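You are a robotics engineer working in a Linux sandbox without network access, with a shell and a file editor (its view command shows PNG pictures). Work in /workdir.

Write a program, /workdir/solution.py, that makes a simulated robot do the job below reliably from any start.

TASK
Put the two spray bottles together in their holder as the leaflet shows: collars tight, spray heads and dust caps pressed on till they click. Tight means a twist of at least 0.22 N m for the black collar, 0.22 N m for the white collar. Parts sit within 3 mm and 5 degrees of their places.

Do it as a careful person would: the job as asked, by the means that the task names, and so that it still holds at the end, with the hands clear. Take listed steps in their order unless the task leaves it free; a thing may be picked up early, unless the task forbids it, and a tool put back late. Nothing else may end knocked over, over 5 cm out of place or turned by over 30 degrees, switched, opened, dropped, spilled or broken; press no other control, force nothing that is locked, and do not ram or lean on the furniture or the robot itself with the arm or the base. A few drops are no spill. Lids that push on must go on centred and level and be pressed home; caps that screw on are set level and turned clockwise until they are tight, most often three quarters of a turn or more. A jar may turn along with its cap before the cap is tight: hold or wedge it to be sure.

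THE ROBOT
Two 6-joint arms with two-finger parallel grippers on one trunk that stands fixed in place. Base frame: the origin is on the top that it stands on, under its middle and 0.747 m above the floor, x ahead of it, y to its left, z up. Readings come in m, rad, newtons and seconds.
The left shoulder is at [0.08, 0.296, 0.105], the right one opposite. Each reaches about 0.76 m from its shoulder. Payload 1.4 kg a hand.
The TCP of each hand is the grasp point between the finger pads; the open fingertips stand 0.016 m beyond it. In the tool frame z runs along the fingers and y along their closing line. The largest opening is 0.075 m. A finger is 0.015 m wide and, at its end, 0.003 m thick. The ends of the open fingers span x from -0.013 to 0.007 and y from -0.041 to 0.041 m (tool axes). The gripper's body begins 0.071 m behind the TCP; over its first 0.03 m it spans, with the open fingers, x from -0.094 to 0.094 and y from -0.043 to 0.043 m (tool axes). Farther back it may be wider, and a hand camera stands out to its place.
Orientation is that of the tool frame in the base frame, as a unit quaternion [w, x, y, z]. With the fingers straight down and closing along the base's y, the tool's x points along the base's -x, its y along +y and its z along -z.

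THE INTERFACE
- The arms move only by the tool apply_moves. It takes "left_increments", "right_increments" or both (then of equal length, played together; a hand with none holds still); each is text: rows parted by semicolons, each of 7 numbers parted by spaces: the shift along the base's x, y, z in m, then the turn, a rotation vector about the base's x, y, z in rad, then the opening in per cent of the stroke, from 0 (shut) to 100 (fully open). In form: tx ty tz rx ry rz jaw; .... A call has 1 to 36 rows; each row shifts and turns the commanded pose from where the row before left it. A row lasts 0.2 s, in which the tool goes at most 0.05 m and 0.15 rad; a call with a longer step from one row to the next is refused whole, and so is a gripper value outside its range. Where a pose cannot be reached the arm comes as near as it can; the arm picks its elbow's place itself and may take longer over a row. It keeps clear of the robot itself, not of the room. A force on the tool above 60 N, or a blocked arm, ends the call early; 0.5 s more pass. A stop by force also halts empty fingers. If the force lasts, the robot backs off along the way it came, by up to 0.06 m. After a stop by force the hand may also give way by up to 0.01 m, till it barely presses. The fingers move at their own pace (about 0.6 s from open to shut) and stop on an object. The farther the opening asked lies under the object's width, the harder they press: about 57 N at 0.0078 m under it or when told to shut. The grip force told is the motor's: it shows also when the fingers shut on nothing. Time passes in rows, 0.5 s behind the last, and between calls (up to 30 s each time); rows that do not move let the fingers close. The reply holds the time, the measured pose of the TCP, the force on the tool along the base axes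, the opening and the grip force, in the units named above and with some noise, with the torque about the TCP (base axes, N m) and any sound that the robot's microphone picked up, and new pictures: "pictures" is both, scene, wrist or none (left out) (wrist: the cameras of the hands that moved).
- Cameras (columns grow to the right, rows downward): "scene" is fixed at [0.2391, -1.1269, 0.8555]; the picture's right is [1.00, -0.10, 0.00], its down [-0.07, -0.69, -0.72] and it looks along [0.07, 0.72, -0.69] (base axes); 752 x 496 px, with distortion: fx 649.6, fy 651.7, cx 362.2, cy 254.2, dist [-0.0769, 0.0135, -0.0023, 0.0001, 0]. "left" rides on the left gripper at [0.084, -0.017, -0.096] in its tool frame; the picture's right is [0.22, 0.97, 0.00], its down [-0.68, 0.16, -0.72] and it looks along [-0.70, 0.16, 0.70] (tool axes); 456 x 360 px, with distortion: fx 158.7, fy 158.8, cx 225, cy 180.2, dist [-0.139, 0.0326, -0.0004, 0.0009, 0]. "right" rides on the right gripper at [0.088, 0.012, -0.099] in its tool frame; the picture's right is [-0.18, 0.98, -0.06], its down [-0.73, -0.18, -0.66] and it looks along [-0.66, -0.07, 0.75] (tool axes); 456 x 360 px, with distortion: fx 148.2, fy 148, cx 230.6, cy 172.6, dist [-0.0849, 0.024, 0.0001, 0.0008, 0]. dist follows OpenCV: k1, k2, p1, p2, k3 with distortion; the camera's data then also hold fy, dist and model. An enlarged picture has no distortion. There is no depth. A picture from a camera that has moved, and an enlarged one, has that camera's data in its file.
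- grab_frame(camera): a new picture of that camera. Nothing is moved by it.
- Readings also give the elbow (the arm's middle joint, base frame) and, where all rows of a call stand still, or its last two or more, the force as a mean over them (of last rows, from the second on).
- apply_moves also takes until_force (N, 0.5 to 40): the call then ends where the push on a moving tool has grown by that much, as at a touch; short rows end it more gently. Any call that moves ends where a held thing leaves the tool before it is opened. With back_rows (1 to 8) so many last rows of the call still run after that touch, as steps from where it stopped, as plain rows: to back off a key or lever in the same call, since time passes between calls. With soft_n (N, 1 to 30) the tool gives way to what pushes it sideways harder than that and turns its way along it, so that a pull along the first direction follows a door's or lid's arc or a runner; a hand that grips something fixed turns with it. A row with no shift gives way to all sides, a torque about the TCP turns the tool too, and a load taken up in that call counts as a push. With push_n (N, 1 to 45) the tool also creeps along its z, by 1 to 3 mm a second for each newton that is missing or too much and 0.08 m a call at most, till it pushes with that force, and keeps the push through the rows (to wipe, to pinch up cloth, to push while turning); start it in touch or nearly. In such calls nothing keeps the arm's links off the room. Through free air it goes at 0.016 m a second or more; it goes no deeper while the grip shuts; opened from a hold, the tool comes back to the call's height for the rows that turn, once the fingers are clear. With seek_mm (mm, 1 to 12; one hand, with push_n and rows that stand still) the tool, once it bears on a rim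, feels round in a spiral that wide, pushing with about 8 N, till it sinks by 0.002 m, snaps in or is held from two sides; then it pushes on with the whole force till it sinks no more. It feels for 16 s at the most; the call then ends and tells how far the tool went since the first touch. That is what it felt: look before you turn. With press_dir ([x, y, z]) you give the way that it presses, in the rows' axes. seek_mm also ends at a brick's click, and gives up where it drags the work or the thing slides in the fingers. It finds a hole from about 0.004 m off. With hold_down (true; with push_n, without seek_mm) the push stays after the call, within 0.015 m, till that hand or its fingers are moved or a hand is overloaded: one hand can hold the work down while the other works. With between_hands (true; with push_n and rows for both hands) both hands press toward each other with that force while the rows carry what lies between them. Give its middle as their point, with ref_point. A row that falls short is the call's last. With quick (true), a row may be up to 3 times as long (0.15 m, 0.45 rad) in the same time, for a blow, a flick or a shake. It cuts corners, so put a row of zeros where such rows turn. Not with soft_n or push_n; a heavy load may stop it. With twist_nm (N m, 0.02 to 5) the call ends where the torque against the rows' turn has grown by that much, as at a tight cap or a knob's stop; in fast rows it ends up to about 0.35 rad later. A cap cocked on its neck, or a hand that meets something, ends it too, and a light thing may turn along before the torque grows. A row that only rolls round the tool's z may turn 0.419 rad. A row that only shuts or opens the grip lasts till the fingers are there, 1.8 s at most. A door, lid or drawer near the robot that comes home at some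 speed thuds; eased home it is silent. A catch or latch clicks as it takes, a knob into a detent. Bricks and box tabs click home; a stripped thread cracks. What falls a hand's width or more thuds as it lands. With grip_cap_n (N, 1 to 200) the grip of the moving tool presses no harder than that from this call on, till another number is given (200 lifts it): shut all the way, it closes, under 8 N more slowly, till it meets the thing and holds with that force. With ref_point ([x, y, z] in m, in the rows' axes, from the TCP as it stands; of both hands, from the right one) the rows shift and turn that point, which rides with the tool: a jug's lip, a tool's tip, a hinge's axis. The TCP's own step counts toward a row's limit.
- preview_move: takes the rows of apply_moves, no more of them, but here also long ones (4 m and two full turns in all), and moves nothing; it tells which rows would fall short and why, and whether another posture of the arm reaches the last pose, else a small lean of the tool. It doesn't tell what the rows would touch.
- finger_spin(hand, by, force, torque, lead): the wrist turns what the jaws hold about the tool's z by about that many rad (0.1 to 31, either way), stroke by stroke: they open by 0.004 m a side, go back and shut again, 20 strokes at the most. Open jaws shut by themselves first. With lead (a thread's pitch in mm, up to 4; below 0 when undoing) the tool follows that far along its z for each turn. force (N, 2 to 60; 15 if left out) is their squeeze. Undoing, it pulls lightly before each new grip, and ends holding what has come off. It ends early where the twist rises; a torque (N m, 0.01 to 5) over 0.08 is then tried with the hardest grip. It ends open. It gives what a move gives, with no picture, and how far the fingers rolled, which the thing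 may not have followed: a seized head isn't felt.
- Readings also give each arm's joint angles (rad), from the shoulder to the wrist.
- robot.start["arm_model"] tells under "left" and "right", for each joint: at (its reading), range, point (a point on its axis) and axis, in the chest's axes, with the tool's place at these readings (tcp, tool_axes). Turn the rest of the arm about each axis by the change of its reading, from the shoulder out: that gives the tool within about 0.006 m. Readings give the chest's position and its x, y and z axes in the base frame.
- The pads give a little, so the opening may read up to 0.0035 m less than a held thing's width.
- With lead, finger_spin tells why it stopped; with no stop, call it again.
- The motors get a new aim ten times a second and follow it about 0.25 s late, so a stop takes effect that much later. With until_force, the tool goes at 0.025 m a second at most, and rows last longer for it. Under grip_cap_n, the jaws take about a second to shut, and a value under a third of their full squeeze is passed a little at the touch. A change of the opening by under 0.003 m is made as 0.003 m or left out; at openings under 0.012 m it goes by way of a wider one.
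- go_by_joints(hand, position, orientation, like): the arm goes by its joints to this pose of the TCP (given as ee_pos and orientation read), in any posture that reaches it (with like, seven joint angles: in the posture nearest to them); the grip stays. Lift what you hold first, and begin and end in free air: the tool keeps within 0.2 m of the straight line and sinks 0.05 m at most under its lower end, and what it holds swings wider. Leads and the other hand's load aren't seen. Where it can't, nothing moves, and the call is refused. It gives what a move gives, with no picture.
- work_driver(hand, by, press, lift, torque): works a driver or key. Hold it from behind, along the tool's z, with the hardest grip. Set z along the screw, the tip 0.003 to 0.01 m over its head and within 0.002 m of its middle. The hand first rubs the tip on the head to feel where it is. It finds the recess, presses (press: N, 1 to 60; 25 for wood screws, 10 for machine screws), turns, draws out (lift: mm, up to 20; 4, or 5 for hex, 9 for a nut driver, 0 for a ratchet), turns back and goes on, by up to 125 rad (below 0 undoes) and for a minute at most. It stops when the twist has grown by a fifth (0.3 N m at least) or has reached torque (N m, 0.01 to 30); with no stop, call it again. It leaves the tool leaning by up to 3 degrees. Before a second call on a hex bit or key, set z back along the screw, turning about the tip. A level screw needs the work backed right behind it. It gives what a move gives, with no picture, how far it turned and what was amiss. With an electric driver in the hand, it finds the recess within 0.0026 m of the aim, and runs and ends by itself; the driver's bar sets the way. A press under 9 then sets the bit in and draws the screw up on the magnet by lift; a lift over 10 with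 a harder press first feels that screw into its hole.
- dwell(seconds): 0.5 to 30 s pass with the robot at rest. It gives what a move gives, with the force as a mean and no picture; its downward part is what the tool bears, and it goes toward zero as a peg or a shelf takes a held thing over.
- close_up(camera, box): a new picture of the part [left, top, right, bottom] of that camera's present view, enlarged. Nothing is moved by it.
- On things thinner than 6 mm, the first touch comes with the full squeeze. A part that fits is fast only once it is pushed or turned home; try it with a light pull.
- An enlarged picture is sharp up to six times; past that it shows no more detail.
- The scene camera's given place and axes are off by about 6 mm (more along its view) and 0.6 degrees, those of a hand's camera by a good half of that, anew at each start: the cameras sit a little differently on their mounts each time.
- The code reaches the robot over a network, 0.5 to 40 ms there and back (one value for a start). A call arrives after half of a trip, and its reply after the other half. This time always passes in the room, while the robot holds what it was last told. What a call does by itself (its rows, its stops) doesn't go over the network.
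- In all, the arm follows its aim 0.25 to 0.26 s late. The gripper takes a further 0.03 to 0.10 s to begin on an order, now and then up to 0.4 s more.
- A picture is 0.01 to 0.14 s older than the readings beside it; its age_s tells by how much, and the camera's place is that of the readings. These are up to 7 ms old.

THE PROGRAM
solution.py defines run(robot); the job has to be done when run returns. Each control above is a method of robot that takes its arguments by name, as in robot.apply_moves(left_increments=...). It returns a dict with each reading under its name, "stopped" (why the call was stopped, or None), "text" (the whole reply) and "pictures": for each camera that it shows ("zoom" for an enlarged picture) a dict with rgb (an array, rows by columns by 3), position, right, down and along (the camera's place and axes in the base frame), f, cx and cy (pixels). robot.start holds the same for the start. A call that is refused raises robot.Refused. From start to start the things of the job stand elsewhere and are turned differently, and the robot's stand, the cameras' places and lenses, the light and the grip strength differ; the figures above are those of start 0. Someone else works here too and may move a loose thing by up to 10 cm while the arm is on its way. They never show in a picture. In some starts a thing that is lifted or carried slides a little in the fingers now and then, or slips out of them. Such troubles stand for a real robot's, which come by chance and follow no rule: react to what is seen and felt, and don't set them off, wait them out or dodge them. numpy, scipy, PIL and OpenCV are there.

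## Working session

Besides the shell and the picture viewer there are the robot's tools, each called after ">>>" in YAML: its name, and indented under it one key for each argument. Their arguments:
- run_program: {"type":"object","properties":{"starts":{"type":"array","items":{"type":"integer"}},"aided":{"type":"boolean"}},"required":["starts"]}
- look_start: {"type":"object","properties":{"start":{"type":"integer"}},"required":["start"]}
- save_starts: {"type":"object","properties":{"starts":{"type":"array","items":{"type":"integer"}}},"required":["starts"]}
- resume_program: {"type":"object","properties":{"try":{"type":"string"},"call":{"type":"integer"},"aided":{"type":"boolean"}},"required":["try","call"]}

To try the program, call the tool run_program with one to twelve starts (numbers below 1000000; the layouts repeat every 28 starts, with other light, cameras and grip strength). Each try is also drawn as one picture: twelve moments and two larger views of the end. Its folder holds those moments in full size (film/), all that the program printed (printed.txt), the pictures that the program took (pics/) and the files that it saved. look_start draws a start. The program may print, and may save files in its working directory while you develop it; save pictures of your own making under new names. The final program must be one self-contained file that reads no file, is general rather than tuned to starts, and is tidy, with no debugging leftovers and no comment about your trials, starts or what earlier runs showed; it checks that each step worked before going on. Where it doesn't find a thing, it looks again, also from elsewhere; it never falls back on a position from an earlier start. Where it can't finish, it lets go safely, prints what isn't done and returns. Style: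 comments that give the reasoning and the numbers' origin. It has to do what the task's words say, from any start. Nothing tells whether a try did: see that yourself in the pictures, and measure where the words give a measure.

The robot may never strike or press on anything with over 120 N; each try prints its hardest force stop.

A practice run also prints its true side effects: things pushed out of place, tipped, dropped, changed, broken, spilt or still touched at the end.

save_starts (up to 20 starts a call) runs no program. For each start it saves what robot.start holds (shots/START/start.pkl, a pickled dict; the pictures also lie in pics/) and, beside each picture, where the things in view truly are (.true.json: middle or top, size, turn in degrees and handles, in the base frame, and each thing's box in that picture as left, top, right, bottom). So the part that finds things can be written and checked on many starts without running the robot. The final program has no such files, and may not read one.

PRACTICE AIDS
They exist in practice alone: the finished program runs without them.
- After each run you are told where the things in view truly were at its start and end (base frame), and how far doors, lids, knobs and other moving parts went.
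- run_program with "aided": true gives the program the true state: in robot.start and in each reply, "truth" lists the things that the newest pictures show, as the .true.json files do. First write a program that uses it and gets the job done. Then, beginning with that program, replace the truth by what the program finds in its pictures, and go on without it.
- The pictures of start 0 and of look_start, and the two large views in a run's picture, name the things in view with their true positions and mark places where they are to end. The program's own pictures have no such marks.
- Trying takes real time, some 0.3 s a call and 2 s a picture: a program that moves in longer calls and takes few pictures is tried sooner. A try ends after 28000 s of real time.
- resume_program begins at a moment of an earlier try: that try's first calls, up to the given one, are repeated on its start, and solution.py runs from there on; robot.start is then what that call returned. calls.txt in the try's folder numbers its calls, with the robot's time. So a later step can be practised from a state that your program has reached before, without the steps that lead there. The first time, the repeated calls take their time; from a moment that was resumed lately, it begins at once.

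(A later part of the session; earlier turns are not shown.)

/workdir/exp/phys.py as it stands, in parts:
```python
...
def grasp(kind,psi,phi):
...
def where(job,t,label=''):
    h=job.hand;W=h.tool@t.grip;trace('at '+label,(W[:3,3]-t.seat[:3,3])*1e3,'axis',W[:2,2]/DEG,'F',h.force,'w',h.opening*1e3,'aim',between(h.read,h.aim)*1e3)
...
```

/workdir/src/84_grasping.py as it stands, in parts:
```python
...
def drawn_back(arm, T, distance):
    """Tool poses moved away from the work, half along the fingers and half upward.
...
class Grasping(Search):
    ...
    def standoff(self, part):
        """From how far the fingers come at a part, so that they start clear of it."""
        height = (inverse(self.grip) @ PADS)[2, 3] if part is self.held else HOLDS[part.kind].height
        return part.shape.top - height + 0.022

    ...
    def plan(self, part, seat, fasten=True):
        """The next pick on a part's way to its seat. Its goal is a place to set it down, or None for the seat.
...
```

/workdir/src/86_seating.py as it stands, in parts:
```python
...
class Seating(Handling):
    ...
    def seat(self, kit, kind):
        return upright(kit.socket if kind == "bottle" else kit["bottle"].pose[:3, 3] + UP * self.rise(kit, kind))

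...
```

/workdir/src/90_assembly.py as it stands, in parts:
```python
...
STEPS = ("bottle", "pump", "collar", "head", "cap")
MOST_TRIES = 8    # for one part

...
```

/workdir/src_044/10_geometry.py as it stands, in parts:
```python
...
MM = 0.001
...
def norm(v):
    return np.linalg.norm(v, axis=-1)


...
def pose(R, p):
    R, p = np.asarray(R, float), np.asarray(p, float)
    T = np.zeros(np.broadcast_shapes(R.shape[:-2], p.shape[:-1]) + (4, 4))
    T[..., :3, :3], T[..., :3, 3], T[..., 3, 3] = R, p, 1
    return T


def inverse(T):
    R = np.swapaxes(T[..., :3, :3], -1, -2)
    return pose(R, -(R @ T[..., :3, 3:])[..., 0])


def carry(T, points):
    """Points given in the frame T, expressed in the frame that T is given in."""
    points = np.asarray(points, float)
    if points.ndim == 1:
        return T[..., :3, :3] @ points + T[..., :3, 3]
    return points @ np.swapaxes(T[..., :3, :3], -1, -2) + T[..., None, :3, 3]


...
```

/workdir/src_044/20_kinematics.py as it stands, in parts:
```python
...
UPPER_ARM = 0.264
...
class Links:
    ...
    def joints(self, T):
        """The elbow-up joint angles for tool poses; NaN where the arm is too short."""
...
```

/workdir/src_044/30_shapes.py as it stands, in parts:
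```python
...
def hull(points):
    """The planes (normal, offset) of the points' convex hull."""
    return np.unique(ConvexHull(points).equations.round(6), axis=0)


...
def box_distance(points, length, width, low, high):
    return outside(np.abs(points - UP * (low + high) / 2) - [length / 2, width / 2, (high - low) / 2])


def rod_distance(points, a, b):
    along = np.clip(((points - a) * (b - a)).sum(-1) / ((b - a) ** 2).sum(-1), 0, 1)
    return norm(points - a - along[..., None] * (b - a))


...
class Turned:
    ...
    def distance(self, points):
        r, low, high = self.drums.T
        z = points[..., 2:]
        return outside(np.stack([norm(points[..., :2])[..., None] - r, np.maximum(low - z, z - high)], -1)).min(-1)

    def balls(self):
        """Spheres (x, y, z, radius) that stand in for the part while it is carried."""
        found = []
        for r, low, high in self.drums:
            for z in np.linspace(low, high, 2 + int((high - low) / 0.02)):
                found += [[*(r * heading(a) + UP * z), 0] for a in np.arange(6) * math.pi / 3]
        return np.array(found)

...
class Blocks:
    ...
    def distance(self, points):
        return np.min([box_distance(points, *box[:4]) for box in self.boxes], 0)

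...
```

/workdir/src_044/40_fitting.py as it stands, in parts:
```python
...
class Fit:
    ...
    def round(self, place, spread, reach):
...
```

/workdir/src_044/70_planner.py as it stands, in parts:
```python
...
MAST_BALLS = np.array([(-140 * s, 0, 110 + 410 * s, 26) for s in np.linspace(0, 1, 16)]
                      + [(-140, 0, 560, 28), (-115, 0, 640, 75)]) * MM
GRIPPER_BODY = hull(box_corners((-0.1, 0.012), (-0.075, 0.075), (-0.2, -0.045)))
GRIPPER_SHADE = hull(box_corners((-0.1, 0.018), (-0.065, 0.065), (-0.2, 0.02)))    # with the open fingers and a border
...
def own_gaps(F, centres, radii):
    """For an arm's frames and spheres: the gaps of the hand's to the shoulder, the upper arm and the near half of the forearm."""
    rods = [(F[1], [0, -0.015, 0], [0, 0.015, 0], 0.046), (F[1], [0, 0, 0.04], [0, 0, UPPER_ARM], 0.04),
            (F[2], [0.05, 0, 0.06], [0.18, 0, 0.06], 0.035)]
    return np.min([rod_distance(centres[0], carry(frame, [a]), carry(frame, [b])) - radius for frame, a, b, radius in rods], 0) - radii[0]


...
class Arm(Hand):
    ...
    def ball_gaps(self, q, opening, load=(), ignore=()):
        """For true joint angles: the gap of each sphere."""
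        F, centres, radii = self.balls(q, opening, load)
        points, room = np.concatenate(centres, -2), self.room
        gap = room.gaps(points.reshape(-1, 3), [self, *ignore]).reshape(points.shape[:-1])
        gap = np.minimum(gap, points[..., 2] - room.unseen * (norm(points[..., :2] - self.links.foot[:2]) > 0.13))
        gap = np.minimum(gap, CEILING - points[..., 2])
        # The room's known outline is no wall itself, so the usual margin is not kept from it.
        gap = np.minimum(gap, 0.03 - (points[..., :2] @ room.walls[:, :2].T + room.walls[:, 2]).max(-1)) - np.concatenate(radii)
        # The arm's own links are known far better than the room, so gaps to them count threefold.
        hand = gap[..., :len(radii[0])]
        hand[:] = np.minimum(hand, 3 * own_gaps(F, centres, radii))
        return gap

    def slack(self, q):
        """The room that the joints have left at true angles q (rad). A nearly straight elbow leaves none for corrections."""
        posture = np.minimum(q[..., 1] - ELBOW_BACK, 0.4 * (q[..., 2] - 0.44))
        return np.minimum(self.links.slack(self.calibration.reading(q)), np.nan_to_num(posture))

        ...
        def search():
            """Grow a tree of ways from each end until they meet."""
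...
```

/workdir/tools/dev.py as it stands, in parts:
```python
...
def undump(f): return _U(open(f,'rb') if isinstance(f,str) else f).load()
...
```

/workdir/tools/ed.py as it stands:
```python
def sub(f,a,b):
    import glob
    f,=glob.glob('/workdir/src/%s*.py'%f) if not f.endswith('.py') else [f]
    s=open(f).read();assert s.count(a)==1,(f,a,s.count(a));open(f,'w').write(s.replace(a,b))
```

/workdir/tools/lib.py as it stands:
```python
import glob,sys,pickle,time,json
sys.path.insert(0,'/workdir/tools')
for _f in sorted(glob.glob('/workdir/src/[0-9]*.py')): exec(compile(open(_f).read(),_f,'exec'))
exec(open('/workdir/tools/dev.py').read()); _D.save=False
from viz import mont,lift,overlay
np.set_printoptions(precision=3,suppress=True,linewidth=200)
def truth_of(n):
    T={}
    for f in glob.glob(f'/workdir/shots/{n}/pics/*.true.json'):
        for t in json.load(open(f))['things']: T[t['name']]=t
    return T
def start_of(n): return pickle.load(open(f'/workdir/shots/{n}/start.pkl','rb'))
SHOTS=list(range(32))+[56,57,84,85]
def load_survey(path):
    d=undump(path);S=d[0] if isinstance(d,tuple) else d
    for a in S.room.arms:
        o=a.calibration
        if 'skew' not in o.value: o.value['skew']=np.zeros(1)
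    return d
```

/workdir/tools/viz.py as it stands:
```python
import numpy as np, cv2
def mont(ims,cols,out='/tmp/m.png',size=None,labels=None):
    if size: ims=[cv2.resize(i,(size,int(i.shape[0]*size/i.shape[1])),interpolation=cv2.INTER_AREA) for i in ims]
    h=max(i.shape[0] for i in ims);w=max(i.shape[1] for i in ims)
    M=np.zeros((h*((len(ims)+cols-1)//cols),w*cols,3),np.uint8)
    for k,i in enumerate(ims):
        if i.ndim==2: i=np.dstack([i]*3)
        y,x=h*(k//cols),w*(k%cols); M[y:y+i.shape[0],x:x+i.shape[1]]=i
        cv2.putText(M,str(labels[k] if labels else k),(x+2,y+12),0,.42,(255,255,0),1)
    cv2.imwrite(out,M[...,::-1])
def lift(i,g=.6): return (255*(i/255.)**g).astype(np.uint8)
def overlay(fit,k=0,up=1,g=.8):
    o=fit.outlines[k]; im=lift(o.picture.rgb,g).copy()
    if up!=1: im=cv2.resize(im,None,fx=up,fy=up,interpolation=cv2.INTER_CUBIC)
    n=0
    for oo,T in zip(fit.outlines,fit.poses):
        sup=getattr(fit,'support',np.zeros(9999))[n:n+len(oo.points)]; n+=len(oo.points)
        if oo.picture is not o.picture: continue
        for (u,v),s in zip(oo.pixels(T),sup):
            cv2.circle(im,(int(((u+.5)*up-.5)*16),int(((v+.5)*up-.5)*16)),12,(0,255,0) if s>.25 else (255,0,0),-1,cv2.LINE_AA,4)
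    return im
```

```bash
cd /workdir && cat > /tmp/o1.py <<'EOF'
exec(open('/workdir/tools/lib.py').read())
from collections import defaultdict
data=[]
for r in ('309','346'):
    room,out=undump(f'runs/045_start{r}/oracle.pkl')
    for side,op,way,t in out:
        m=re.search(r'\(row (\d+): ([^;]*)',t)
        if m and ('other' in m.group(2) or int(m.group(1))<10): continue
        data.append((room,room.arms[side=='right'],op,way,int(m.group(1)) if m else None))
names=(['tip']*4+['fing']*6+['fingtop']*7)*2+['body']*9+['rail']+['motor']*3+['cam']+['stalk']*2+['wrist']*3+['fore']*5+['upper']*3
def parts(room,arm,q,op):
    F,c,r=arm.balls(q,op);p=np.concatenate(c,-2);rr=np.concatenate(r)
    foot=[t for t in room.things if t.name==arm.side+' foot'][0];loc=carry(inverse(foot.pose),p)
    d={'plate':box_distance(loc,*foot.shape.boxes[0,:4])-rr,'ped':box_distance(loc,*foot.shape.boxes[1,:4])-rr,
       'mastfoot':room.things[0].shape.distance(p)-rr,'mast':(cdist(p,MAST_BALLS[:,:3])-MAST_BALLS[:,3]).min(1)-rr}
    d['ped'][-3:]=1
    rods = [(F[1], [0, -0.015, 0], [0, 0.015, 0], 0.046), (F[1], [0, 0, 0.04], [0, 0, UPPER_ARM], 0.04),(F[2], [0.05, 0, 0.06], [0.18, 0, 0.06], 0.035)]
    for n,(frame,a,b,radius) in zip(('shoulder','upper','fore'),rods): d[n]=rod_distance(c[0], carry(frame, [a]), carry(frame, [b])) - radius-r[0]
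    return d
if __name__=='__main__' and len(sys.argv)==1:
  S=defaultdict(list);Fr=defaultdict(list)
  for room,arm,op,way,k in data:
    q=way[-1] if k is None else (way[k]+way[k-1])/2
    d=parts(room,arm,q,op);n=min(d,key=lambda n:d[n].min()+.008*(n in('shoulder','upper','fore')))
    (Fr if k is None else S)[n,names[d[n].argmin()]].append(d[n].min()*1e3)
  for k in sorted(set(S)|set(Fr)): print(k,len(S[k]),np.percentile(S[k],[0,25,50,75,100]).round() if S[k] else '','| free',len(Fr[k]),np.round(min(Fr[k],default=99)))
EOF
python /tmp/o1.py
```

```text
('fore', 'motor') 9 [27. 36. 39. 49. 57.] | free 2 32.0
('mast', 'body') 4 [ 5.  7.  7.  9. 15.] | free 1 -8.0
('mast', 'cam') 6 [-25. -15. -13.  -7.  11.] | free 7 -11.0
('mast', 'fingtop') 4 [-12. -11.  -7.  -1.   4.] | free 3 -10.0
('mast', 'fore') 1 [-2. -2. -2. -2. -2.] | free 3 -11.0
('mast', 'stalk') 0  | free 1 -7.0
('mast', 'wrist') 5 [-1.  8.  9. 10. 13.] | free 4 -7.0
('mastfoot', 'body') 20 [-9.  5. 13. 23. 36.] | free 3 -7.0
('mastfoot', 'cam') 13 [-3.  2. 26. 42. 61.] | free 6 -11.0
('mastfoot', 'fing') 3 [ 4.  8. 12. 12. 13.] | free 0 99
('mastfoot', 'fingtop') 32 [-11.   5.  10.  16.  34.] | free 4 -9.0
('mastfoot', 'motor') 0  | free 1 -7.0
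('mastfoot', 'rail') 0  | free 1 -7.0
('mastfoot', 'stalk') 1 [-2. -2. -2. -2. -2.] | free 0 99
('mastfoot', 'tip') 9 [-7. -3.  8. 13. 15.] | free 6 -8.0
('mastfoot', 'wrist') 2 [-4. -1.  2.  5.  8.] | free 0 99
('ped', 'body') 4 [-5.  1. 12. 23. 27.] | free 0 99
('ped', 'cam') 7 [-6. -3. -1.  8. 32.] | free 2 -7.0
('ped', 'fingtop') 1 [27. 27. 27. 27. 27.] | free 1 -8.0
('plate', 'body') 3 [-3.  2.  6. 17. 28.] | free 1 -7.0
('plate', 'cam') 10 [-3. -2.  4. 13. 17.] | free 3 -9.0
('plate', 'fing') 17 [ 2. 14. 19. 30. 36.] | free 3 -9.0
('plate', 'fingtop') 21 [-4.  8. 24. 33. 43.] | free 2 -8.0
('plate', 'tip') 48 [-13.  -4.   9.  26.  40.] | free 24 -12.0
('shoulder', 'body') 78 [-16.   4.  13.  20.  35.] | free 2 -18.0
('shoulder', 'cam') 56 [-23. -13.  -9.  -3.  30.] | free 3 -20.0
('shoulder', 'fing') 4 [-7. -6. -2.  4.  8.] | free 0 99
('shoulder', 'fingtop') 28 [-12.   6.  11.  15.  27.] | free 0 99
('shoulder', 'motor') 1 [-5. -5. -5. -5. -5.] | free 0 99
('shoulder', 'stalk') 4 [-17. -14.  -9.  -5.  -4.] | free 0 99
('shoulder', 'tip') 0  | free 1 -18.0
('upper', 'cam') 23 [-21.  -9.  -8.  -0.   5.] | free 3 -21.0
```

```bash
cd /workdir && sed -i "s/data.append((room,room.arms\[side=='right'\],op,/data.append((room,room.arms[side=='right'],.075,/" /tmp/o1.py && python /tmp/o1.py
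```

```text
('fore', 'motor') 7 [36. 38. 46. 52. 57.] | free 2 32.0
('mast', 'body') 0  | free 1 -8.0
('mast', 'cam') 5 [-25. -15. -14. -12.  -5.] | free 7 -11.0
('mast', 'fingtop') 12 [-17. -13.  -9.  -8.   0.] | free 4 -15.0
('mast', 'fore') 1 [-2. -2. -2. -2. -2.] | free 3 -11.0
('mast', 'stalk') 0  | free 1 -7.0
('mast', 'wrist') 1 [8. 8. 8. 8. 8.] | free 3 -6.0
('mastfoot', 'body') 3 [-9. -8. -7. -7. -6.] | free 1 -5.0
('mastfoot', 'cam') 12 [-3.  1. 15. 42. 47.] | free 6 -11.0
('mastfoot', 'fing') 7 [-10.  -4.   2.   2.   2.] | free 1 -15.0
('mastfoot', 'fingtop') 44 [-14.  -7.  -4.  -1.  56.] | free 6 -29.0
('mastfoot', 'motor') 0  | free 1 -7.0
('mastfoot', 'rail') 0  | free 1 -7.0
('mastfoot', 'stalk') 1 [-2. -2. -2. -2. -2.] | free 0 99
('mastfoot', 'tip') 12 [-11.  -7.  -0.   2.  11.] | free 5 -7.0
('mastfoot', 'wrist') 1 [-4. -4. -4. -4. -4.] | free 0 99
('ped', 'body') 1 [-5. -5. -5. -5. -5.] | free 0 99
('ped', 'cam') 5 [-6. -4. -3. -1. 14.] | free 2 -7.0
('ped', 'fingtop') 12 [-5.  0.  2.  4. 14.] | free 2 -24.0
('plate', 'cam') 9 [-3. -2.  1. 11. 16.] | free 3 -9.0
('plate', 'fing') 18 [-13.   3.  12.  18.  27.] | free 3 -15.0
('plate', 'fingtop') 25 [-11.  -5.   5.  19.  31.] | free 3 -24.0
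('plate', 'tip') 62 [-13.  -3.   8.  17.  31.] | free 22 -13.0
('shoulder', 'body') 11 [-16. -11.  -3.   4.  16.] | free 0 99
('shoulder', 'cam') 51 [-23. -14.  -9.  -6.  15.] | free 4 -20.0
('shoulder', 'fing') 7 [-11.  -8.  -4.  -2.  25.] | free 1 -36.0
('shoulder', 'fingtop') 80 [-19.  -6.  -4.   5.  19.] | free 1 -39.0
('shoulder', 'stalk') 4 [-17. -14.  -9.  -5.  -4.] | free 0 99
('upper', 'cam') 23 [-21.  -9.  -8.  -2.   5.] | free 4 -21.0
```

```bash
cd /workdir && cat > /tmp/o2.py <<'EOF'
import sys;sys.argv.append('x')
exec(open('/tmp/o1.py').read())
rows=[]
for room,arm,op,way,k in data:
    q=way[-1] if k is None else (way[k]+way[k-1])/2
    d=parts(room,arm,q,op);n=min(d,key=lambda n:d[n].min()+.008*(n in('shoulder','upper','fore')))
    F,c,r=arm.balls(q,op);p=np.concatenate(c,-2);rr=np.concatenate(r);i=d[n].argmin();j=(p[:,2]-rr).argmin()
    if (k is not None and d[n].min()>.012) or (k is None and n=='plate'):
        rows.append((n,names[i],k is None,round(d[n].min()*1e3),arm.side[0],k,((p[i]-arm.links.foot)*1e3).round(),'low',names[j],((p[j]-arm.links.foot)*1e3).round(),'q',q.round(2)))
for r in sorted(rows,key=lambda r:r[:4])[::2]: print(*r)
EOF
python /tmp/o2.py | sed -E 's/ +/ /g; s/\. / /g' | cut -c1-150
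```

```text
fore motor False 36 r 27 [102 470 216.] low tip [ 98 451 8.] q [1.35 0.85 1.01 1.07 1.54 0.6 ]
fore motor False 39 r 23 [ -2 458 188.] low tip [136 422 38.] q [ 1.55 0.78 1.22 1.07 2.14 -1.44]
fore motor False 49 l 15 [ 20 -432 242.] low tip [ -57 -475 52.] q [-1.53 0.53 1.45 0.61 2.02 0.74]
fore motor False 57 r 22 [151 423 164.] low cam [151 415 10.] q [ 1.25 0.66 1.6 0.11 0.86 -0.66]
mastfoot cam False 27 l 16 [ -20 -378 96.] low tip [ 93 -474 54.] q [-1.49 0.4 1.68 0.36 1.38 -0.34]
mastfoot cam False 42 l 17 [ 3 -393 48.] low cam [ 3 -393 48.] q [-1.54 0.43 1.84 -0.09 2.14 0.33]
mastfoot cam False 47 l 18 [ -7 -404 37.] low cam [ -7 -404 37.] q [-1.5 0.43 1.89 -0.1 1.13 -0.38]
mastfoot fingtop False 56 l 16 [ -66 -409 110.] low tip [ -94 -457 53.] q [-1.54 0.46 1.64 0.43 2.23 0.73]
ped fingtop False 14 r 18 [ 53 -58 52.] low tip [ 67 -122 1.] q [-0.12 -0.61 2.84 0.8 2.07 -1.39]
plate cam False 16 r 21 [ 18 -113 57.] low tip [-125 -152 16.] q [-1.95 -0.83 2.81 0.45 1.87 0.55]
plate cam True -9 r None [ 11 114 15.] low cam [ 11 114 15.] q [ 1.09 -0.73 2.9 0.4 2.23 0.75]
plate fing False 13 r 17 [ 47 -118 34.] low tip [ 94 -107 11.] q [-1.61 -0.33 2.64 0.82 1.05 0.93]
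plate fing False 16 l 15 [ 38 115 42.] low tip [ 6 143 10.] q [ 0.91 -0.53 2.68 0.82 1.23 1.24]
plate fing False 18 l 18 [ 22 125 33.] low tip [-20 130 -0.] q [ 1.18 -0.16 2.52 0.89 1.28 1.08]
plate fing False 19 r 19 [ -9 -125 27.] low tip [ -7 -134 0.] q [-1.4 -0.23 2.5 0.88 1.73 -0.8 ]
plate fing False 27 r 15 [ 10 126 42.] low tip [ 10 138 18.] q [ 1.59 -0.76 2.66 0.81 1.68 0.77]
plate fing True -13 l None [ 26 -82 9.] low tip [ 9 -83 -11.] q [-0.84 -0.01 2.55 0.97 1.95 -0.43]
plate fingtop False 14 l 20 [ 40 111 44.] low tip [-24 137 17.] q [ 0.9 -0.15 2.56 0.93 1.03 1 ]
plate fingtop False 19 l 15 [ 7 120 49.] low tip [114 89 15.] q [ 1.39 -0.34 2.62 0.86 2 -1.25]
plate fingtop False 20 l 17 [ 7 -121 49.] low tip [ 118 -111 15.] q [-1.45 -0.28 2.59 0.82 1.15 1.41]
plate fingtop False 23 r 14 [46 98 57.] low tip [-18 192 30.] q [ 1.11 -0.81 2.79 0.65 1.25 1.8 ]
plate fingtop False 31 r 12 [60 84 61.] low tip [-12 172 34.] q [ 0.92 -0.76 2.75 0.78 1.12 1.55]
plate fingtop True -18 r None [ 35 -71 14.] low fingtop [ 53 -180 1.] q [-1.42 -0.17 2.77 0.67 0.93 1.56]
plate tip False 12 r 18 [ -51 -110 30.] low tip [ -54 -114 19.] q [-2.02 -0.82 2.66 0.92 1.75 1.21]
plate tip False 13 r 23 [51 96 33.] low tip [57 89 23.] q [ 1.33 -0.43 2.53 1.03 1.81 -0.63]
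plate tip False 13 l 24 [ 45 -117 16.] low tip [ 43 -124 2.] q [-1.59 -0.11 2.45 0.93 1.29 0.69]
plate tip False 14 l 17 [-17 118 25.] low tip [ -6 122 24.] q [ 1.34 -0.4 2.5 1 1.45 1.01]
plate tip False 16 r 14 [ 54 -104 35.] low tip [ 59 -95 26.] q [-1.4 -0.35 2.49 1.07 1.18 0.26]
plate tip False 16 r 16 [ 34 101 39.] low tip [ 34 101 39.] q [ 1.49 0.1 2.24 1.27 1.83 -0.38]
plate tip False 17 l 16 [ 15 113 37.] low tip [ 15 113 37.] q [ 1.35 -0.5 2.47 1.04 1.43 -0.92]
plate tip False 18 r 11 [ 25 123 26.] low tip [ 25 123 26.] q [ 1.39 -0.5 2.51 1.1 1.28 -1.8 ]
plate tip False 19 l 13 [ -15 -119 35.] low tip [ -15 -119 35.] q [-1.66 -0.56 2.5 1.11 1.31 -1.62]
plate tip False 21 r 15 [-22 114 42.] low tip [-22 114 42.] q [ 1.74 -0.63 2.5 1.03 1.47 0.4 ]
plate tip False 22 r 15 [ 23 127 27.] low tip [ 8 136 14.] q [ 1.27 -0.56 2.59 0.95 1.68 1.63]
plate tip False 23 r 16 [ -1 -128 30.] low tip [ -0 -131 19.] q [-1.75 -0.55 2.57 0.89 1.54 0.94]
plate tip False 25 l 10 [ 42 129 31.] low tip [ 52 131 22.] q [ 1.71 -0.58 2.63 0.91 1.79 -1.4 ]
plate tip False 31 l 15 [-35 107 55.] low tip [-35 107 55.] q [ 1.99 -0.02 2.21 1.33 1.8 -0.19]
plate tip True -13 l None [ 21 -55 11.] low tip [ 22 -55 -4.] q [ 0.13 0.02 2.66 1.01 1.96 -0.56]
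plate tip True -11 l None [-31 84 9.] low tip [-31 89 -6.] q [ 1.68 0.1 2.4 1.08 1.63 -0.13]
plate tip True -9 l None [ 25 -14 7.] low tip [ 47 -87 -10.] q [-0.27 0.08 2.53 1.1 1.68 -0.46]
plate tip True -8 r None [22 7 7.] low tip [ 38 81 -11.] q [ 0.35 -0.01 2.57 1.09 1.51 0.46]
plate tip True -8 l None [ 32 -48 6.] low tip [ 37 -50 -8.] q [-0.48 -0.22 2.63 0.99 1.81 -0.46]
plate tip True -4 l None [ 37 -51 5.] low tip [ 8 -121 -12.] q [-1.12 -0.18 2.54 1.03 1.52 -0.61]
plate tip True -4 l None [ 37 -34 7.] low fingtop [ 84 -182 0.] q [-0.89 0.26 2.4 1.14 1.66 -0.28]
plate tip True -1 l None [ -19 -104 4.] low fingtop [ 128 -154 2.] q [-1.11 0.35 2.3 1.17 1.69 -0.08]
plate tip True 4 r None [-42 -53 -5.] low tip [-50 -58 -10.] q [-2.41 0.04 2.48 1.04 1.36 0.2 ]
plate tip True 5 r None [47 53 -0.] low fingtop [152 121 1.] q [0.88 0.32 2.33 1.15 1.4 0.08]
plate tip True 7 r None [-24 112 3.] low fingtop [ -9 236 -6.] q [1.37 0.49 2.15 1.26 1.54 0.05]
shoulder cam False 15 l 20 [50 77 70.] low cam [50 77 70.] q [ 1.12 -0.85 2.77 0.32 1.7 0.09]
shoulder fingtop False 13 r 11 [ 3 96 98.] low tip [-33 138 36.] q [ 1.15 -0.57 2.59 0.99 1.27 1.43]
shoulder fingtop False 14 r 11 [-45 -85 95.] low tip [ 34 -135 26.] q [-1.69 -0.57 2.57 0.99 1.54 1.73]
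shoulder fingtop False 15 l 15 [ 37 -88 87.] low tip [ 91 -110 28.] q [-1.49 -0.63 2.65 0.91 1.27 1.38]
shoulder fingtop False 18 l 17 [-2 99 89.] low tip [-16 138 22.] q [ 1.28 -0.62 2.61 0.91 1.06 -1.32]
shoulder fingtop False 19 l 12 [ 21 -96 88.] low tip [ 55 -135 23.] q [-1.55 -0.7 2.65 0.89 1.5 1.57]
```

```bash
cd /workdir && grep -n "def rod_distance" -A8 src/*.py && cat > /tmp/o3.py <<'EOF'
import sys;sys.argv.append('x')
exec(open('/tmp/o1.py').read())
from scipy.optimize import least_squares
P=[];RR=[];FT=[];F1=[];B=[]
for room,arm,op,way,k in data:
    for q,b in ([(way[-1],0),(way[-8],0)] if k is None else [((way[k]+way[k-1])/2,1)]):
        F,c,r=arm.balls(q,op);P.append(np.concatenate(c,-2));RR.append(np.concatenate(r));FT.append(arm.links.foot);F1.append(F[1]);B.append(b)
P,RR,FT,F1,B=map(np.array,(P,RR,FT,F1,B));B=B>0
G=['tip','fing','fingtop','body','cam','wrist','fore']
gi=np.array([G.index({'rail':'body','motor':'body','stalk':'cam','upper':'fore'}.get(n,n)) for n in names]);nh=len(names)-11
L1=np.einsum('nji,nkj->nki',F1[:,:3,:3],P-F1[:,None,:3,3])
def seg(p,a,b):
    a,b=np.array(a)*MM,np.array(b)*MM;t=np.clip((p-a)@(b-a)/((b-a)@(b-a)),0,1);return norm(p-a-t[...,None]*(b-a))
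keys=['L','z','r','mr','mfr','mfz','sr','sl','ur']+G
x0=np.array([90,35,35,35,45,50,46,15,40]+[0]*7,float)
def model(x):
    L,z,r,mr,mfr,mfz,sr,sl,ur=x[:9];R=RR+x[9:][gi]*MM
    return np.array([(seg(P-FT[:,None],[0,-L,z],[0,L,z])-R)[:,:nh].min(1)-r*MM,(seg(P,[0,0,110],[-140,0,520])-R).min(1)-mr*MM,(seg(P,[0,0,mfz],[0,0,100])-R).min(1)-mfr*MM,
      (seg(L1,[0,-sl,0],[0,sl,0])-R)[:,:nh].min(1)-sr*MM,(seg(L1,[0,0,40],[0,0,264])-R)[:,:nh].min(1)-ur*MM])*1e3
def res(x,w):
    g=model(x).min(0);return np.concatenate([np.where(B,g,np.minimum(g,0)),(x-x0)*w])
for w in (.05,np.array([.05]*9+[50]*7)):
    x=least_squares(res,x0,loss='soft_l1',f_scale=3,args=(w,)).x;m=model(x);g=m.min(0)
    print(dict(zip(keys,x.round().tolist())))
    for i in range(5):
        s=B&(m.argmin(0)==i);print(' ',i,s.sum(),np.percentile(g[s],[0,10,50,90,100]).round() if s.any() else '', 'free min',np.sort(m[i][~B])[:4].round())
EOF
python /tmp/o3.py
```

```text
src/30_shapes.py:42:def rod_distance(points, a, b):
src/30_shapes.py-43-    along = np.clip(((points - a) * (b - a)).sum(-1) / ((b - a) ** 2).sum(-1), 0, 1)
src/30_shapes.py-44-    return norm(points - a - along[..., None] * (b - a))
src/30_shapes.py-45-
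src/30_shapes.py-46-
src/30_shapes.py-47-def box_corners(x, y, z):
src/30_shapes.py-48-    return np.array([[a, b, c] for a in x for b in y for c in z], float)
src/30_shapes.py-49-
src/30_shapes.py-50-
{'L': 75.0, 'z': 43.0, 'r': 41.0, 'mr': 19.0, 'mfr': 40.0, 'mfz': -48.0, 'sr': 51.0, 'sl': -0.0, 'ur': 39.0, 'tip': -7.0, 'fing': -2.0, 'fingtop': -8.0, 'body': -12.0, 'cam': -9.0, 'wrist': -10.0, 'fore': 40.0}
  0 178 [-20.  -5.   1.   5.  10.] free min [-39. -31. -26. -16.]
  1 28 [-35. -10.   4.  41.  98.] free min [-45. -44. -42. -33.]
  2 75 [-20. -10.   3.  16.  36.] free min [-22. -21. -14. -13.]
  3 114 [-14.  -3.   0.   5.  15.] free min [-33. -24. -22. -19.]
  4 19 [-11.  -6.   2.   5.   9.] free min [-12. -11.  -8.  -7.]
{'L': 79.0, 'z': 43.0, 'r': 33.0, 'mr': 18.0, 'mfr': 33.0, 'mfz': -157.0, 'sr': 44.0, 'sl': 0.0, 'ur': 29.0, 'tip': 0.0, 'fing': 0.0, 'fingtop': -0.0, 'body': -0.0, 'cam': -0.0, 'wrist': 0.0, 'fore': 0.0}
  0 168 [-16.  -7.   1.   5.  10.] free min [-40. -32. -21. -16.]
  1 18 [-22.  -9.  12.  78. 139.] free min [-7. -6. -4. -4.]
  2 85 [-22. -10.   3.  19.  71.] free min [-22. -19. -14. -14.]
  3 126 [-14.  -5.   0.   6.  14.] free min [-27. -24. -19. -16.]
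  4 17 [-9. -4.  4.  7. 11.] free min [-10.  -9.  -5.  -4.]
```

```bash
cd /workdir && cat > /tmp/o4.py <<'EOF'
import sys;sys.argv.append('x')
exec(open('/tmp/o1.py').read())
def show(job,arm,q,op):
    d=parts(job.room,arm,q,op);F,c,r=arm.balls(q,op)
    d['capsule']=rod_distance(c[0]-arm.links.foot,np.array([0,-.079,.043]),np.array([0,.079,.043]))-.033-r[0]
    print('   ',q.round(2),{n:(names[v.argmin()],round(v.min()*1e3)) for n,v in d.items() if v.min()<.035})
for ck,k,kind in (('044_start309/ck_collar1_500',1,'collar'),('044_start309/ck_collar1_556',1,'collar'),('044_start346/ck_cap0_795',0,'cap'),('044_start332/ck_cap0_1262',0,'cap'),('044_start360/ck_cap1_1084',1,'cap'),('042_start315/ck_cap0_847',0,'cap')):
    job=undump(f'runs/{ck}.pkl');kit=job.kits[k];part=kit[kind]
    if '556' not in ck:
        for a in job.room.arms: print('mishap',a.side,a.mishaps.round(2)) if len(a.mishaps) else 0; [show(job,a,q,.038) for q in a.mishaps]; a.mishaps=a.mishaps[:0]
    p=job.plan(part,job.seat(kit,kind));T=part.pose@p.turned@p.grasp.tool
    for s in (0,job.standoff(part)): show(job,p.arm,p.arm.calibration.joints(drawn_back(p.arm,T,s)),p.opening)
EOF
python /tmp/o4.py | cut -c1-260
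```

```text
mishap left [[-1.67 -0.46  2.56  0.89  1.48 -0.62]]
    [-1.67 -0.46  2.56  0.89  1.48 -0.62] {'plate': ('tip', 22), 'mastfoot': ('fingtop', 30), 'shoulder': ('cam', 22), 'capsule': ('fing', 6)}
#0 plan white collar left goal 1 tilt 10 w 0.028 costs [0.27  0.355 0.237 0.   ] play 0.012
    [-1.67 -0.45  2.58  0.86  1.48 -0.62] {'plate': ('fing', 19), 'mastfoot': ('fingtop', 29), 'shoulder': ('cam', 21), 'capsule': ('fingtop', 4)}
    [-1.68 -0.5   2.47  1.03  1.48 -0.62] {'plate': ('tip', 27), 'shoulder': ('cam', 30), 'capsule': ('tip', 12)}
#0 plan white collar left goal 1 tilt 0 w 0.028 costs [0.784 0.562 0.15  0.   ] play 0.012
    [-1.61 -0.25  2.48  0.91  1.59 -0.38] {'plate': ('tip', 26), 'ped': ('cam', 28), 'mastfoot': ('fingtop', 13), 'mast': ('wrist', 23), 'shoulder': ('cam', 10), 'upper': ('cam', 31), 'capsule': ('fing', 15)}
    [-1.61 -0.31  2.37  1.07  1.59 -0.38] {'plate': ('tip', 31), 'ped': ('cam', 31), 'mastfoot': ('fingtop', 18), 'mast': ('fingtop', 27), 'shoulder': ('cam', 27), 'upper': ('cam', 33), 'capsule': ('tip', 18)}
mishap right [[ 0.56 -0.79  2.68  0.52  1.14 -0.37]]
    [ 0.56 -0.79  2.68  0.52  1.14 -0.37] {'ped': ('cam', 20), 'shoulder': ('cam', 7), 'capsule': ('cam', 34)}
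#0 plan grey cap right goal 3 tilt -40 w 0.025 costs [0.503 0.262 0.949 1.267] play 0.012
    [ 0.57 -0.81  2.94  0.24  1.12 -0.4 ] {'plate': ('cam', 11), 'ped': ('cam', 15), 'shoulder': ('motor', 28), 'capsule': ('cam', 20)}
    [ 0.48 -0.95  2.82  0.53  1.06 -0.47] {'plate': ('cam', 24), 'ped': ('cam', 9), 'shoulder': ('cam', 6), 'capsule': ('cam', 13)}
mishap left [[-1.22  0.38  1.86  0.85  2.11 -1.52]]
    [-1.22  0.38  1.86  0.85  2.11 -1.52] {'mastfoot': ('tip', 23)}
#0 plan grey cap left goal 1 tilt 60 w 0.025 costs [0.415 0.075 0.524 0.   ] play 0.012
    [-1.26  0.48  1.87  0.79  2.11 -1.57] {'mastfoot': ('fing', 13)}
    [-1.22  0.39  1.86  0.86  2.13 -1.53] {'mastfoot': ('tip', 20)}
mishap right [[-1.33 -0.33  2.56  1.1   1.3   0.98]]
    [-1.33 -0.33  2.56  1.1   1.3   0.98] {'plate': ('fing', 33), 'ped': ('fingtop', 22), 'shoulder': ('fingtop', 5), 'capsule': ('fingtop', 6)}
#0 plan clear cap right goal 29 tilt 80 w 0.025 costs [0.266 0.261 0.698 5.05 ] play 0.012
    [-1.14 -0.42  2.65  0.98  1.43  1.2 ] {'plate': ('fing', 22), 'ped': ('fingtop', 23), 'shoulder': ('body', 8), 'capsule': ('fingtop', -2)}
    [-1.15 -0.47  2.53  1.17  1.43  1.18] {'ped': ('fingtop', 22), 'shoulder': ('fingtop', 5), 'fore': ('motor', 33), 'capsule': ('fingtop', 25)}
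mishap left [[ 0.74 -0.2   2.36  0.91  1.57  0.16]
 [ 1.31 -0.36  2.53  1.09  1.68 -0.85]]
    [ 0.74 -0.2   2.36  0.91  1.57  0.16] {'ped': ('cam', 16), 'shoulder': ('cam', 8), 'upper': ('cam', 16)}
    [ 1.31 -0.36  2.53  1.09  1.68 -0.85] {'plate': ('tip', 14), 'ped': ('fingtop', 30), 'shoulder': ('fingtop', 8), 'capsule': ('fing', 7)}
#0 plan grey cap left goal 14 tilt -115 w 0.025 costs [0.233 0.424 1.154 2.05 ] play 0.012
    [0.71 0.16 2.3  1.12 1.51 0.1 ] {'plate': ('tip', 20), 'ped': ('cam', 17), 'shoulder': ('cam', 14), 'upper': ('cam', 1), 'fore': ('motor', 34)}
    [0.7  0.11 2.19 1.29 1.52 0.09] {'upper': ('cam', 8), 'fore': ('motor', 28)}
```

```bash
cd /workdir && cat > /tmp/e6.py <<'EOF'
exec(open('/workdir/tools/ed.py').read())
sub('70', '''        hand[:] = np.minimum(hand, 3 * own_gaps(F, centres, radii))
        return gap
''', '''        hand[:] = np.minimum(hand, 3 * own_gaps(F, centres, radii))
        # These are shunned but not ruled out, for the robot would only stop short.
        for foot in (arm.links.foot for arm in room.arms):
            for start, end, radius in FOOT_RODS:
                hand[:] = np.minimum(hand, np.maximum(2 * (rod_distance(centres[0], foot + start, foot + end) - radius - radii[0]), 0.005))
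        return gap
''')
sub('70', '''GRIPPER_BODY = hull(''', '''# The robot takes its feet for rods (start, end, radius), which stand out farther than they do; sized by preview_move.
FOOT_RODS = [([0, -0.079, 0.043], [0, 0.079, 0.043], 0.042), ([0, 0, 0.03], [0, 0, 0.06], 0.056)]
GRIPPER_BODY = hull(''')
sub('90','MOST_TRIES = 8 ','MOST_TRIES = 10')
EOF
python /tmp/e6.py && sed -i 's/MOST_TRIES = 10   #/MOST_TRIES = 10    #/' src/90_assembly.py && python /tmp/o4.py | grep -v "^mishap" | cut -c1-260; cat exp/feas.py | head -50
```

```text
    [-1.67 -0.46  2.56  0.89  1.48 -0.62] {'plate': ('tip', 22), 'mastfoot': ('fingtop', 30), 'shoulder': ('cam', 22), 'capsule': ('fing', 6)}
#0 plan white collar left goal 1 tilt 5 w 0.028 costs [0.305 0.461 0.194 0.   ] play 0.012
    [-1.86 -0.38  2.54  0.9   1.64  0.76] {'plate': ('fing', 16), 'ped': ('cam', 25), 'mastfoot': ('fingtop', 31), 'mast': ('wrist', 24), 'shoulder': ('cam', 7), 'upper': ('cam', 35), 'capsule': ('fing', 13)}
    [-1.85 -0.43  2.43  1.07  1.64  0.77] {'plate': ('tip', 24), 'ped': ('cam', 26), 'mast': ('wrist', 28), 'shoulder': ('cam', 21), 'upper': ('cam', 34), 'capsule': ('tip', 17)}
#0 plan white collar left goal 1 tilt 0 w 0.028 costs [0.788 0.562 0.15  0.   ] play 0.012
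    [-1.61 -0.25  2.48  0.91  1.59 -0.38] {'plate': ('tip', 26), 'ped': ('cam', 28), 'mastfoot': ('fingtop', 13), 'mast': ('wrist', 23), 'shoulder': ('cam', 10), 'upper': ('cam', 31), 'capsule': ('fing', 15)}
    [-1.61 -0.31  2.37  1.07  1.59 -0.38] {'plate': ('tip', 31), 'ped': ('cam', 31), 'mastfoot': ('fingtop', 18), 'mast': ('fingtop', 27), 'shoulder': ('cam', 27), 'upper': ('cam', 33), 'capsule': ('tip', 18)}
    [ 0.56 -0.79  2.68  0.52  1.14 -0.37] {'ped': ('cam', 20), 'shoulder': ('cam', 7), 'capsule': ('cam', 34)}
#0 plan grey cap right goal 18 tilt -40 w 0.025 costs [0.548 0.266 0.949 1.269] play 0.012
    [ 0.57 -0.81  2.94  0.24  1.12 -0.4 ] {'plate': ('cam', 11), 'ped': ('cam', 15), 'shoulder': ('motor', 28), 'capsule': ('cam', 20)}
    [ 0.48 -0.95  2.82  0.53  1.06 -0.47] {'plate': ('cam', 24), 'ped': ('cam', 9), 'shoulder': ('cam', 6), 'capsule': ('cam', 13)}
    [-1.22  0.38  1.86  0.85  2.11 -1.52] {'mastfoot': ('tip', 23)}
#0 plan grey cap left goal 1 tilt 60 w 0.025 costs [0.415 0.075 0.524 0.   ] play 0.012
    [-1.26  0.48  1.87  0.79  2.11 -1.57] {'mastfoot': ('fing', 13)}
    [-1.22  0.39  1.86  0.86  2.13 -1.53] {'mastfoot': ('tip', 20)}
    [-1.33 -0.33  2.56  1.1   1.3   0.98] {'plate': ('fing', 33), 'ped': ('fingtop', 22), 'shoulder': ('fingtop', 5), 'capsule': ('fingtop', 6)}
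#0 plan clear cap right goal 29 tilt 80 w 0.025 costs [0.4   0.261 0.698 5.05 ] play 0.012
    [-1.14 -0.42  2.65  0.98  1.43  1.2 ] {'plate': ('fing', 22), 'ped': ('fingtop', 23), 'shoulder': ('body', 8), 'capsule': ('fingtop', -2)}
    [-1.15 -0.47  2.53  1.17  1.43  1.18] {'ped': ('fingtop', 22), 'shoulder': ('fingtop', 5), 'fore': ('motor', 33), 'capsule': ('fingtop', 25)}
 [ 1.31 -0.36  2.53  1.09  1.68 -0.85]]
    [ 0.74 -0.2   2.36  0.91  1.57  0.16] {'ped': ('cam', 16), 'shoulder': ('cam', 8), 'upper': ('cam', 16)}
    [ 1.31 -0.36  2.53  1.09  1.68 -0.85] {'plate': ('tip', 14), 'ped': ('fingtop', 30), 'shoulder': ('fingtop', 8), 'capsule': ('fing', 7)}
#0 plan grey cap left goal 14 tilt -115 w 0.025 costs [0.233 0.424 1.154 2.05 ] play 0.012
    [0.71 0.16 2.3  1.12 1.51 0.1 ] {'plate': ('tip', 20), 'ped': ('cam', 17), 'shoulder': ('cam', 14), 'upper': ('cam', 1), 'fore': ('motor', 34)}
    [0.7  0.11 2.19 1.29 1.52 0.09] {'upper': ('cam', 8), 'fore': ('motor', 28)}
exec(open('/workdir/tools/lib.py').read());exec(open('/workdir/tools/mock.py').read())
H=pickle.load(open('/workdir/data/holders.pkl','rb'))
def alltruth(n):
    T={}
    for m in range(n,140,28):
        for f in glob.glob(f'/workdir/runs/019_start{m}/d.pkl'): T.update(undump(f)[2])
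        T.update(truth_of(m))
    return T
def world(n,cls):
    S=cls(Mock(n));T=alltruth(n);_D.truth=T;S.holder.pose=H[n];room=S.room
    S.worker,S.helper=sorted(room.arms,key=lambda a:norm(a.links.foot-S.holder.middle))
    if 'leaflet' not in T: S.place_leaflet([room.locate(S.scene,S.scene.told)]+[a.framed(a.whole) for a in room.arms],-9)
    else: t=T['leaflet'];L=S.leaflet.shape=Leaflet(t['size'][0]/Leaflet.WIDTH);S.leaflet.pose=upright([*t['centre'][:2],0],t['yaw']*DEG)@upright(-L.middle*[1,1,0])
    room.widen(S.holder.middle,.3);room.widen(carry(S.leaflet.pose,S.leaflet.shape.corners));ring=S.holder.middle+.45*heading(np.arange(24)*math.pi/12);room.widen(ring[carry(inverse(S.leaflet.pose),ring)[:,1]<0])
    for a in room.arms: a.rise(.34);a.calibration.first_holder=H[n]
    S.scale=1;S.search=lambda *a:0;S.take_stock();room.unseen=0;S.sockets=[k.socket*[1,1,0] for k in S.kits]
    for p in list(S.missing):
        t=truth(p.name)
        if t is None: continue
        c=np.array([*t['centre'][:2],0.])
        W=upright(c+UP*.089) if p.kind=='pump' else upright(c,t['yaw']*DEG)
        if p.kind=='cap': W=pose(about(2,t['yaw']*DEG)@about(1,math.pi/2),c+UP*.0125)@upright(-p.shape.middle)
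        S.found(p,W)
    return S
RISE=dict(bottle=.008,pump=.098,collar=.095,head=.116,cap=.102)
if __name__=='__main__':
  LOG=[];trace=lambda l,*a:LOG.append(a) if l.startswith('plan') else 0
  for n in ([int(x) for x in sys.argv[2:]] or sorted(H))[int(sys.argv[1])::2]:
    S=world(n,Grasping);out=[];S.room.widen(S.worker.links.foot-[.1,0,0],.22);W=S.worker;t0=time.time()
    for kind in RISE:
        for k,s in zip(S.kits,S.sockets):
            p=k[kind];seat=upright(s+UP*RISE[kind]);o=kind[:2]
            try:
              for hop in range(5):
                if p.pose is None: o+='?';break
                r=S.plan(p,seat,6*(kind=='collar'))
                if r is None: o+='DRAW';break
                L=LOG[-1];o+='>'*(hop>0)+'*'*(r.arm is not W)+('E' if L[5]!=HOLDS[kind].width else L[3][5:])+'~'*int(L[9]>.012)+('(%.1f)'%L[7][:3].sum())*int(L[7][:3].sum()>2)
                if r.arm is not S.worker: S.worker,S.helper=S.helper,S.worker
                if r.goal is None: break
                p.pose=r.goal
            except Trouble: o+='FAIL@%.0f'%(norm(p.middle-W.links.foot)*1e3)
            out.append(o);p.pose=shifted(seat,-UP*.007*(kind=='collar'))
    print(n,*out,'%.0fs'%(time.time()-t0),flush=True)
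```

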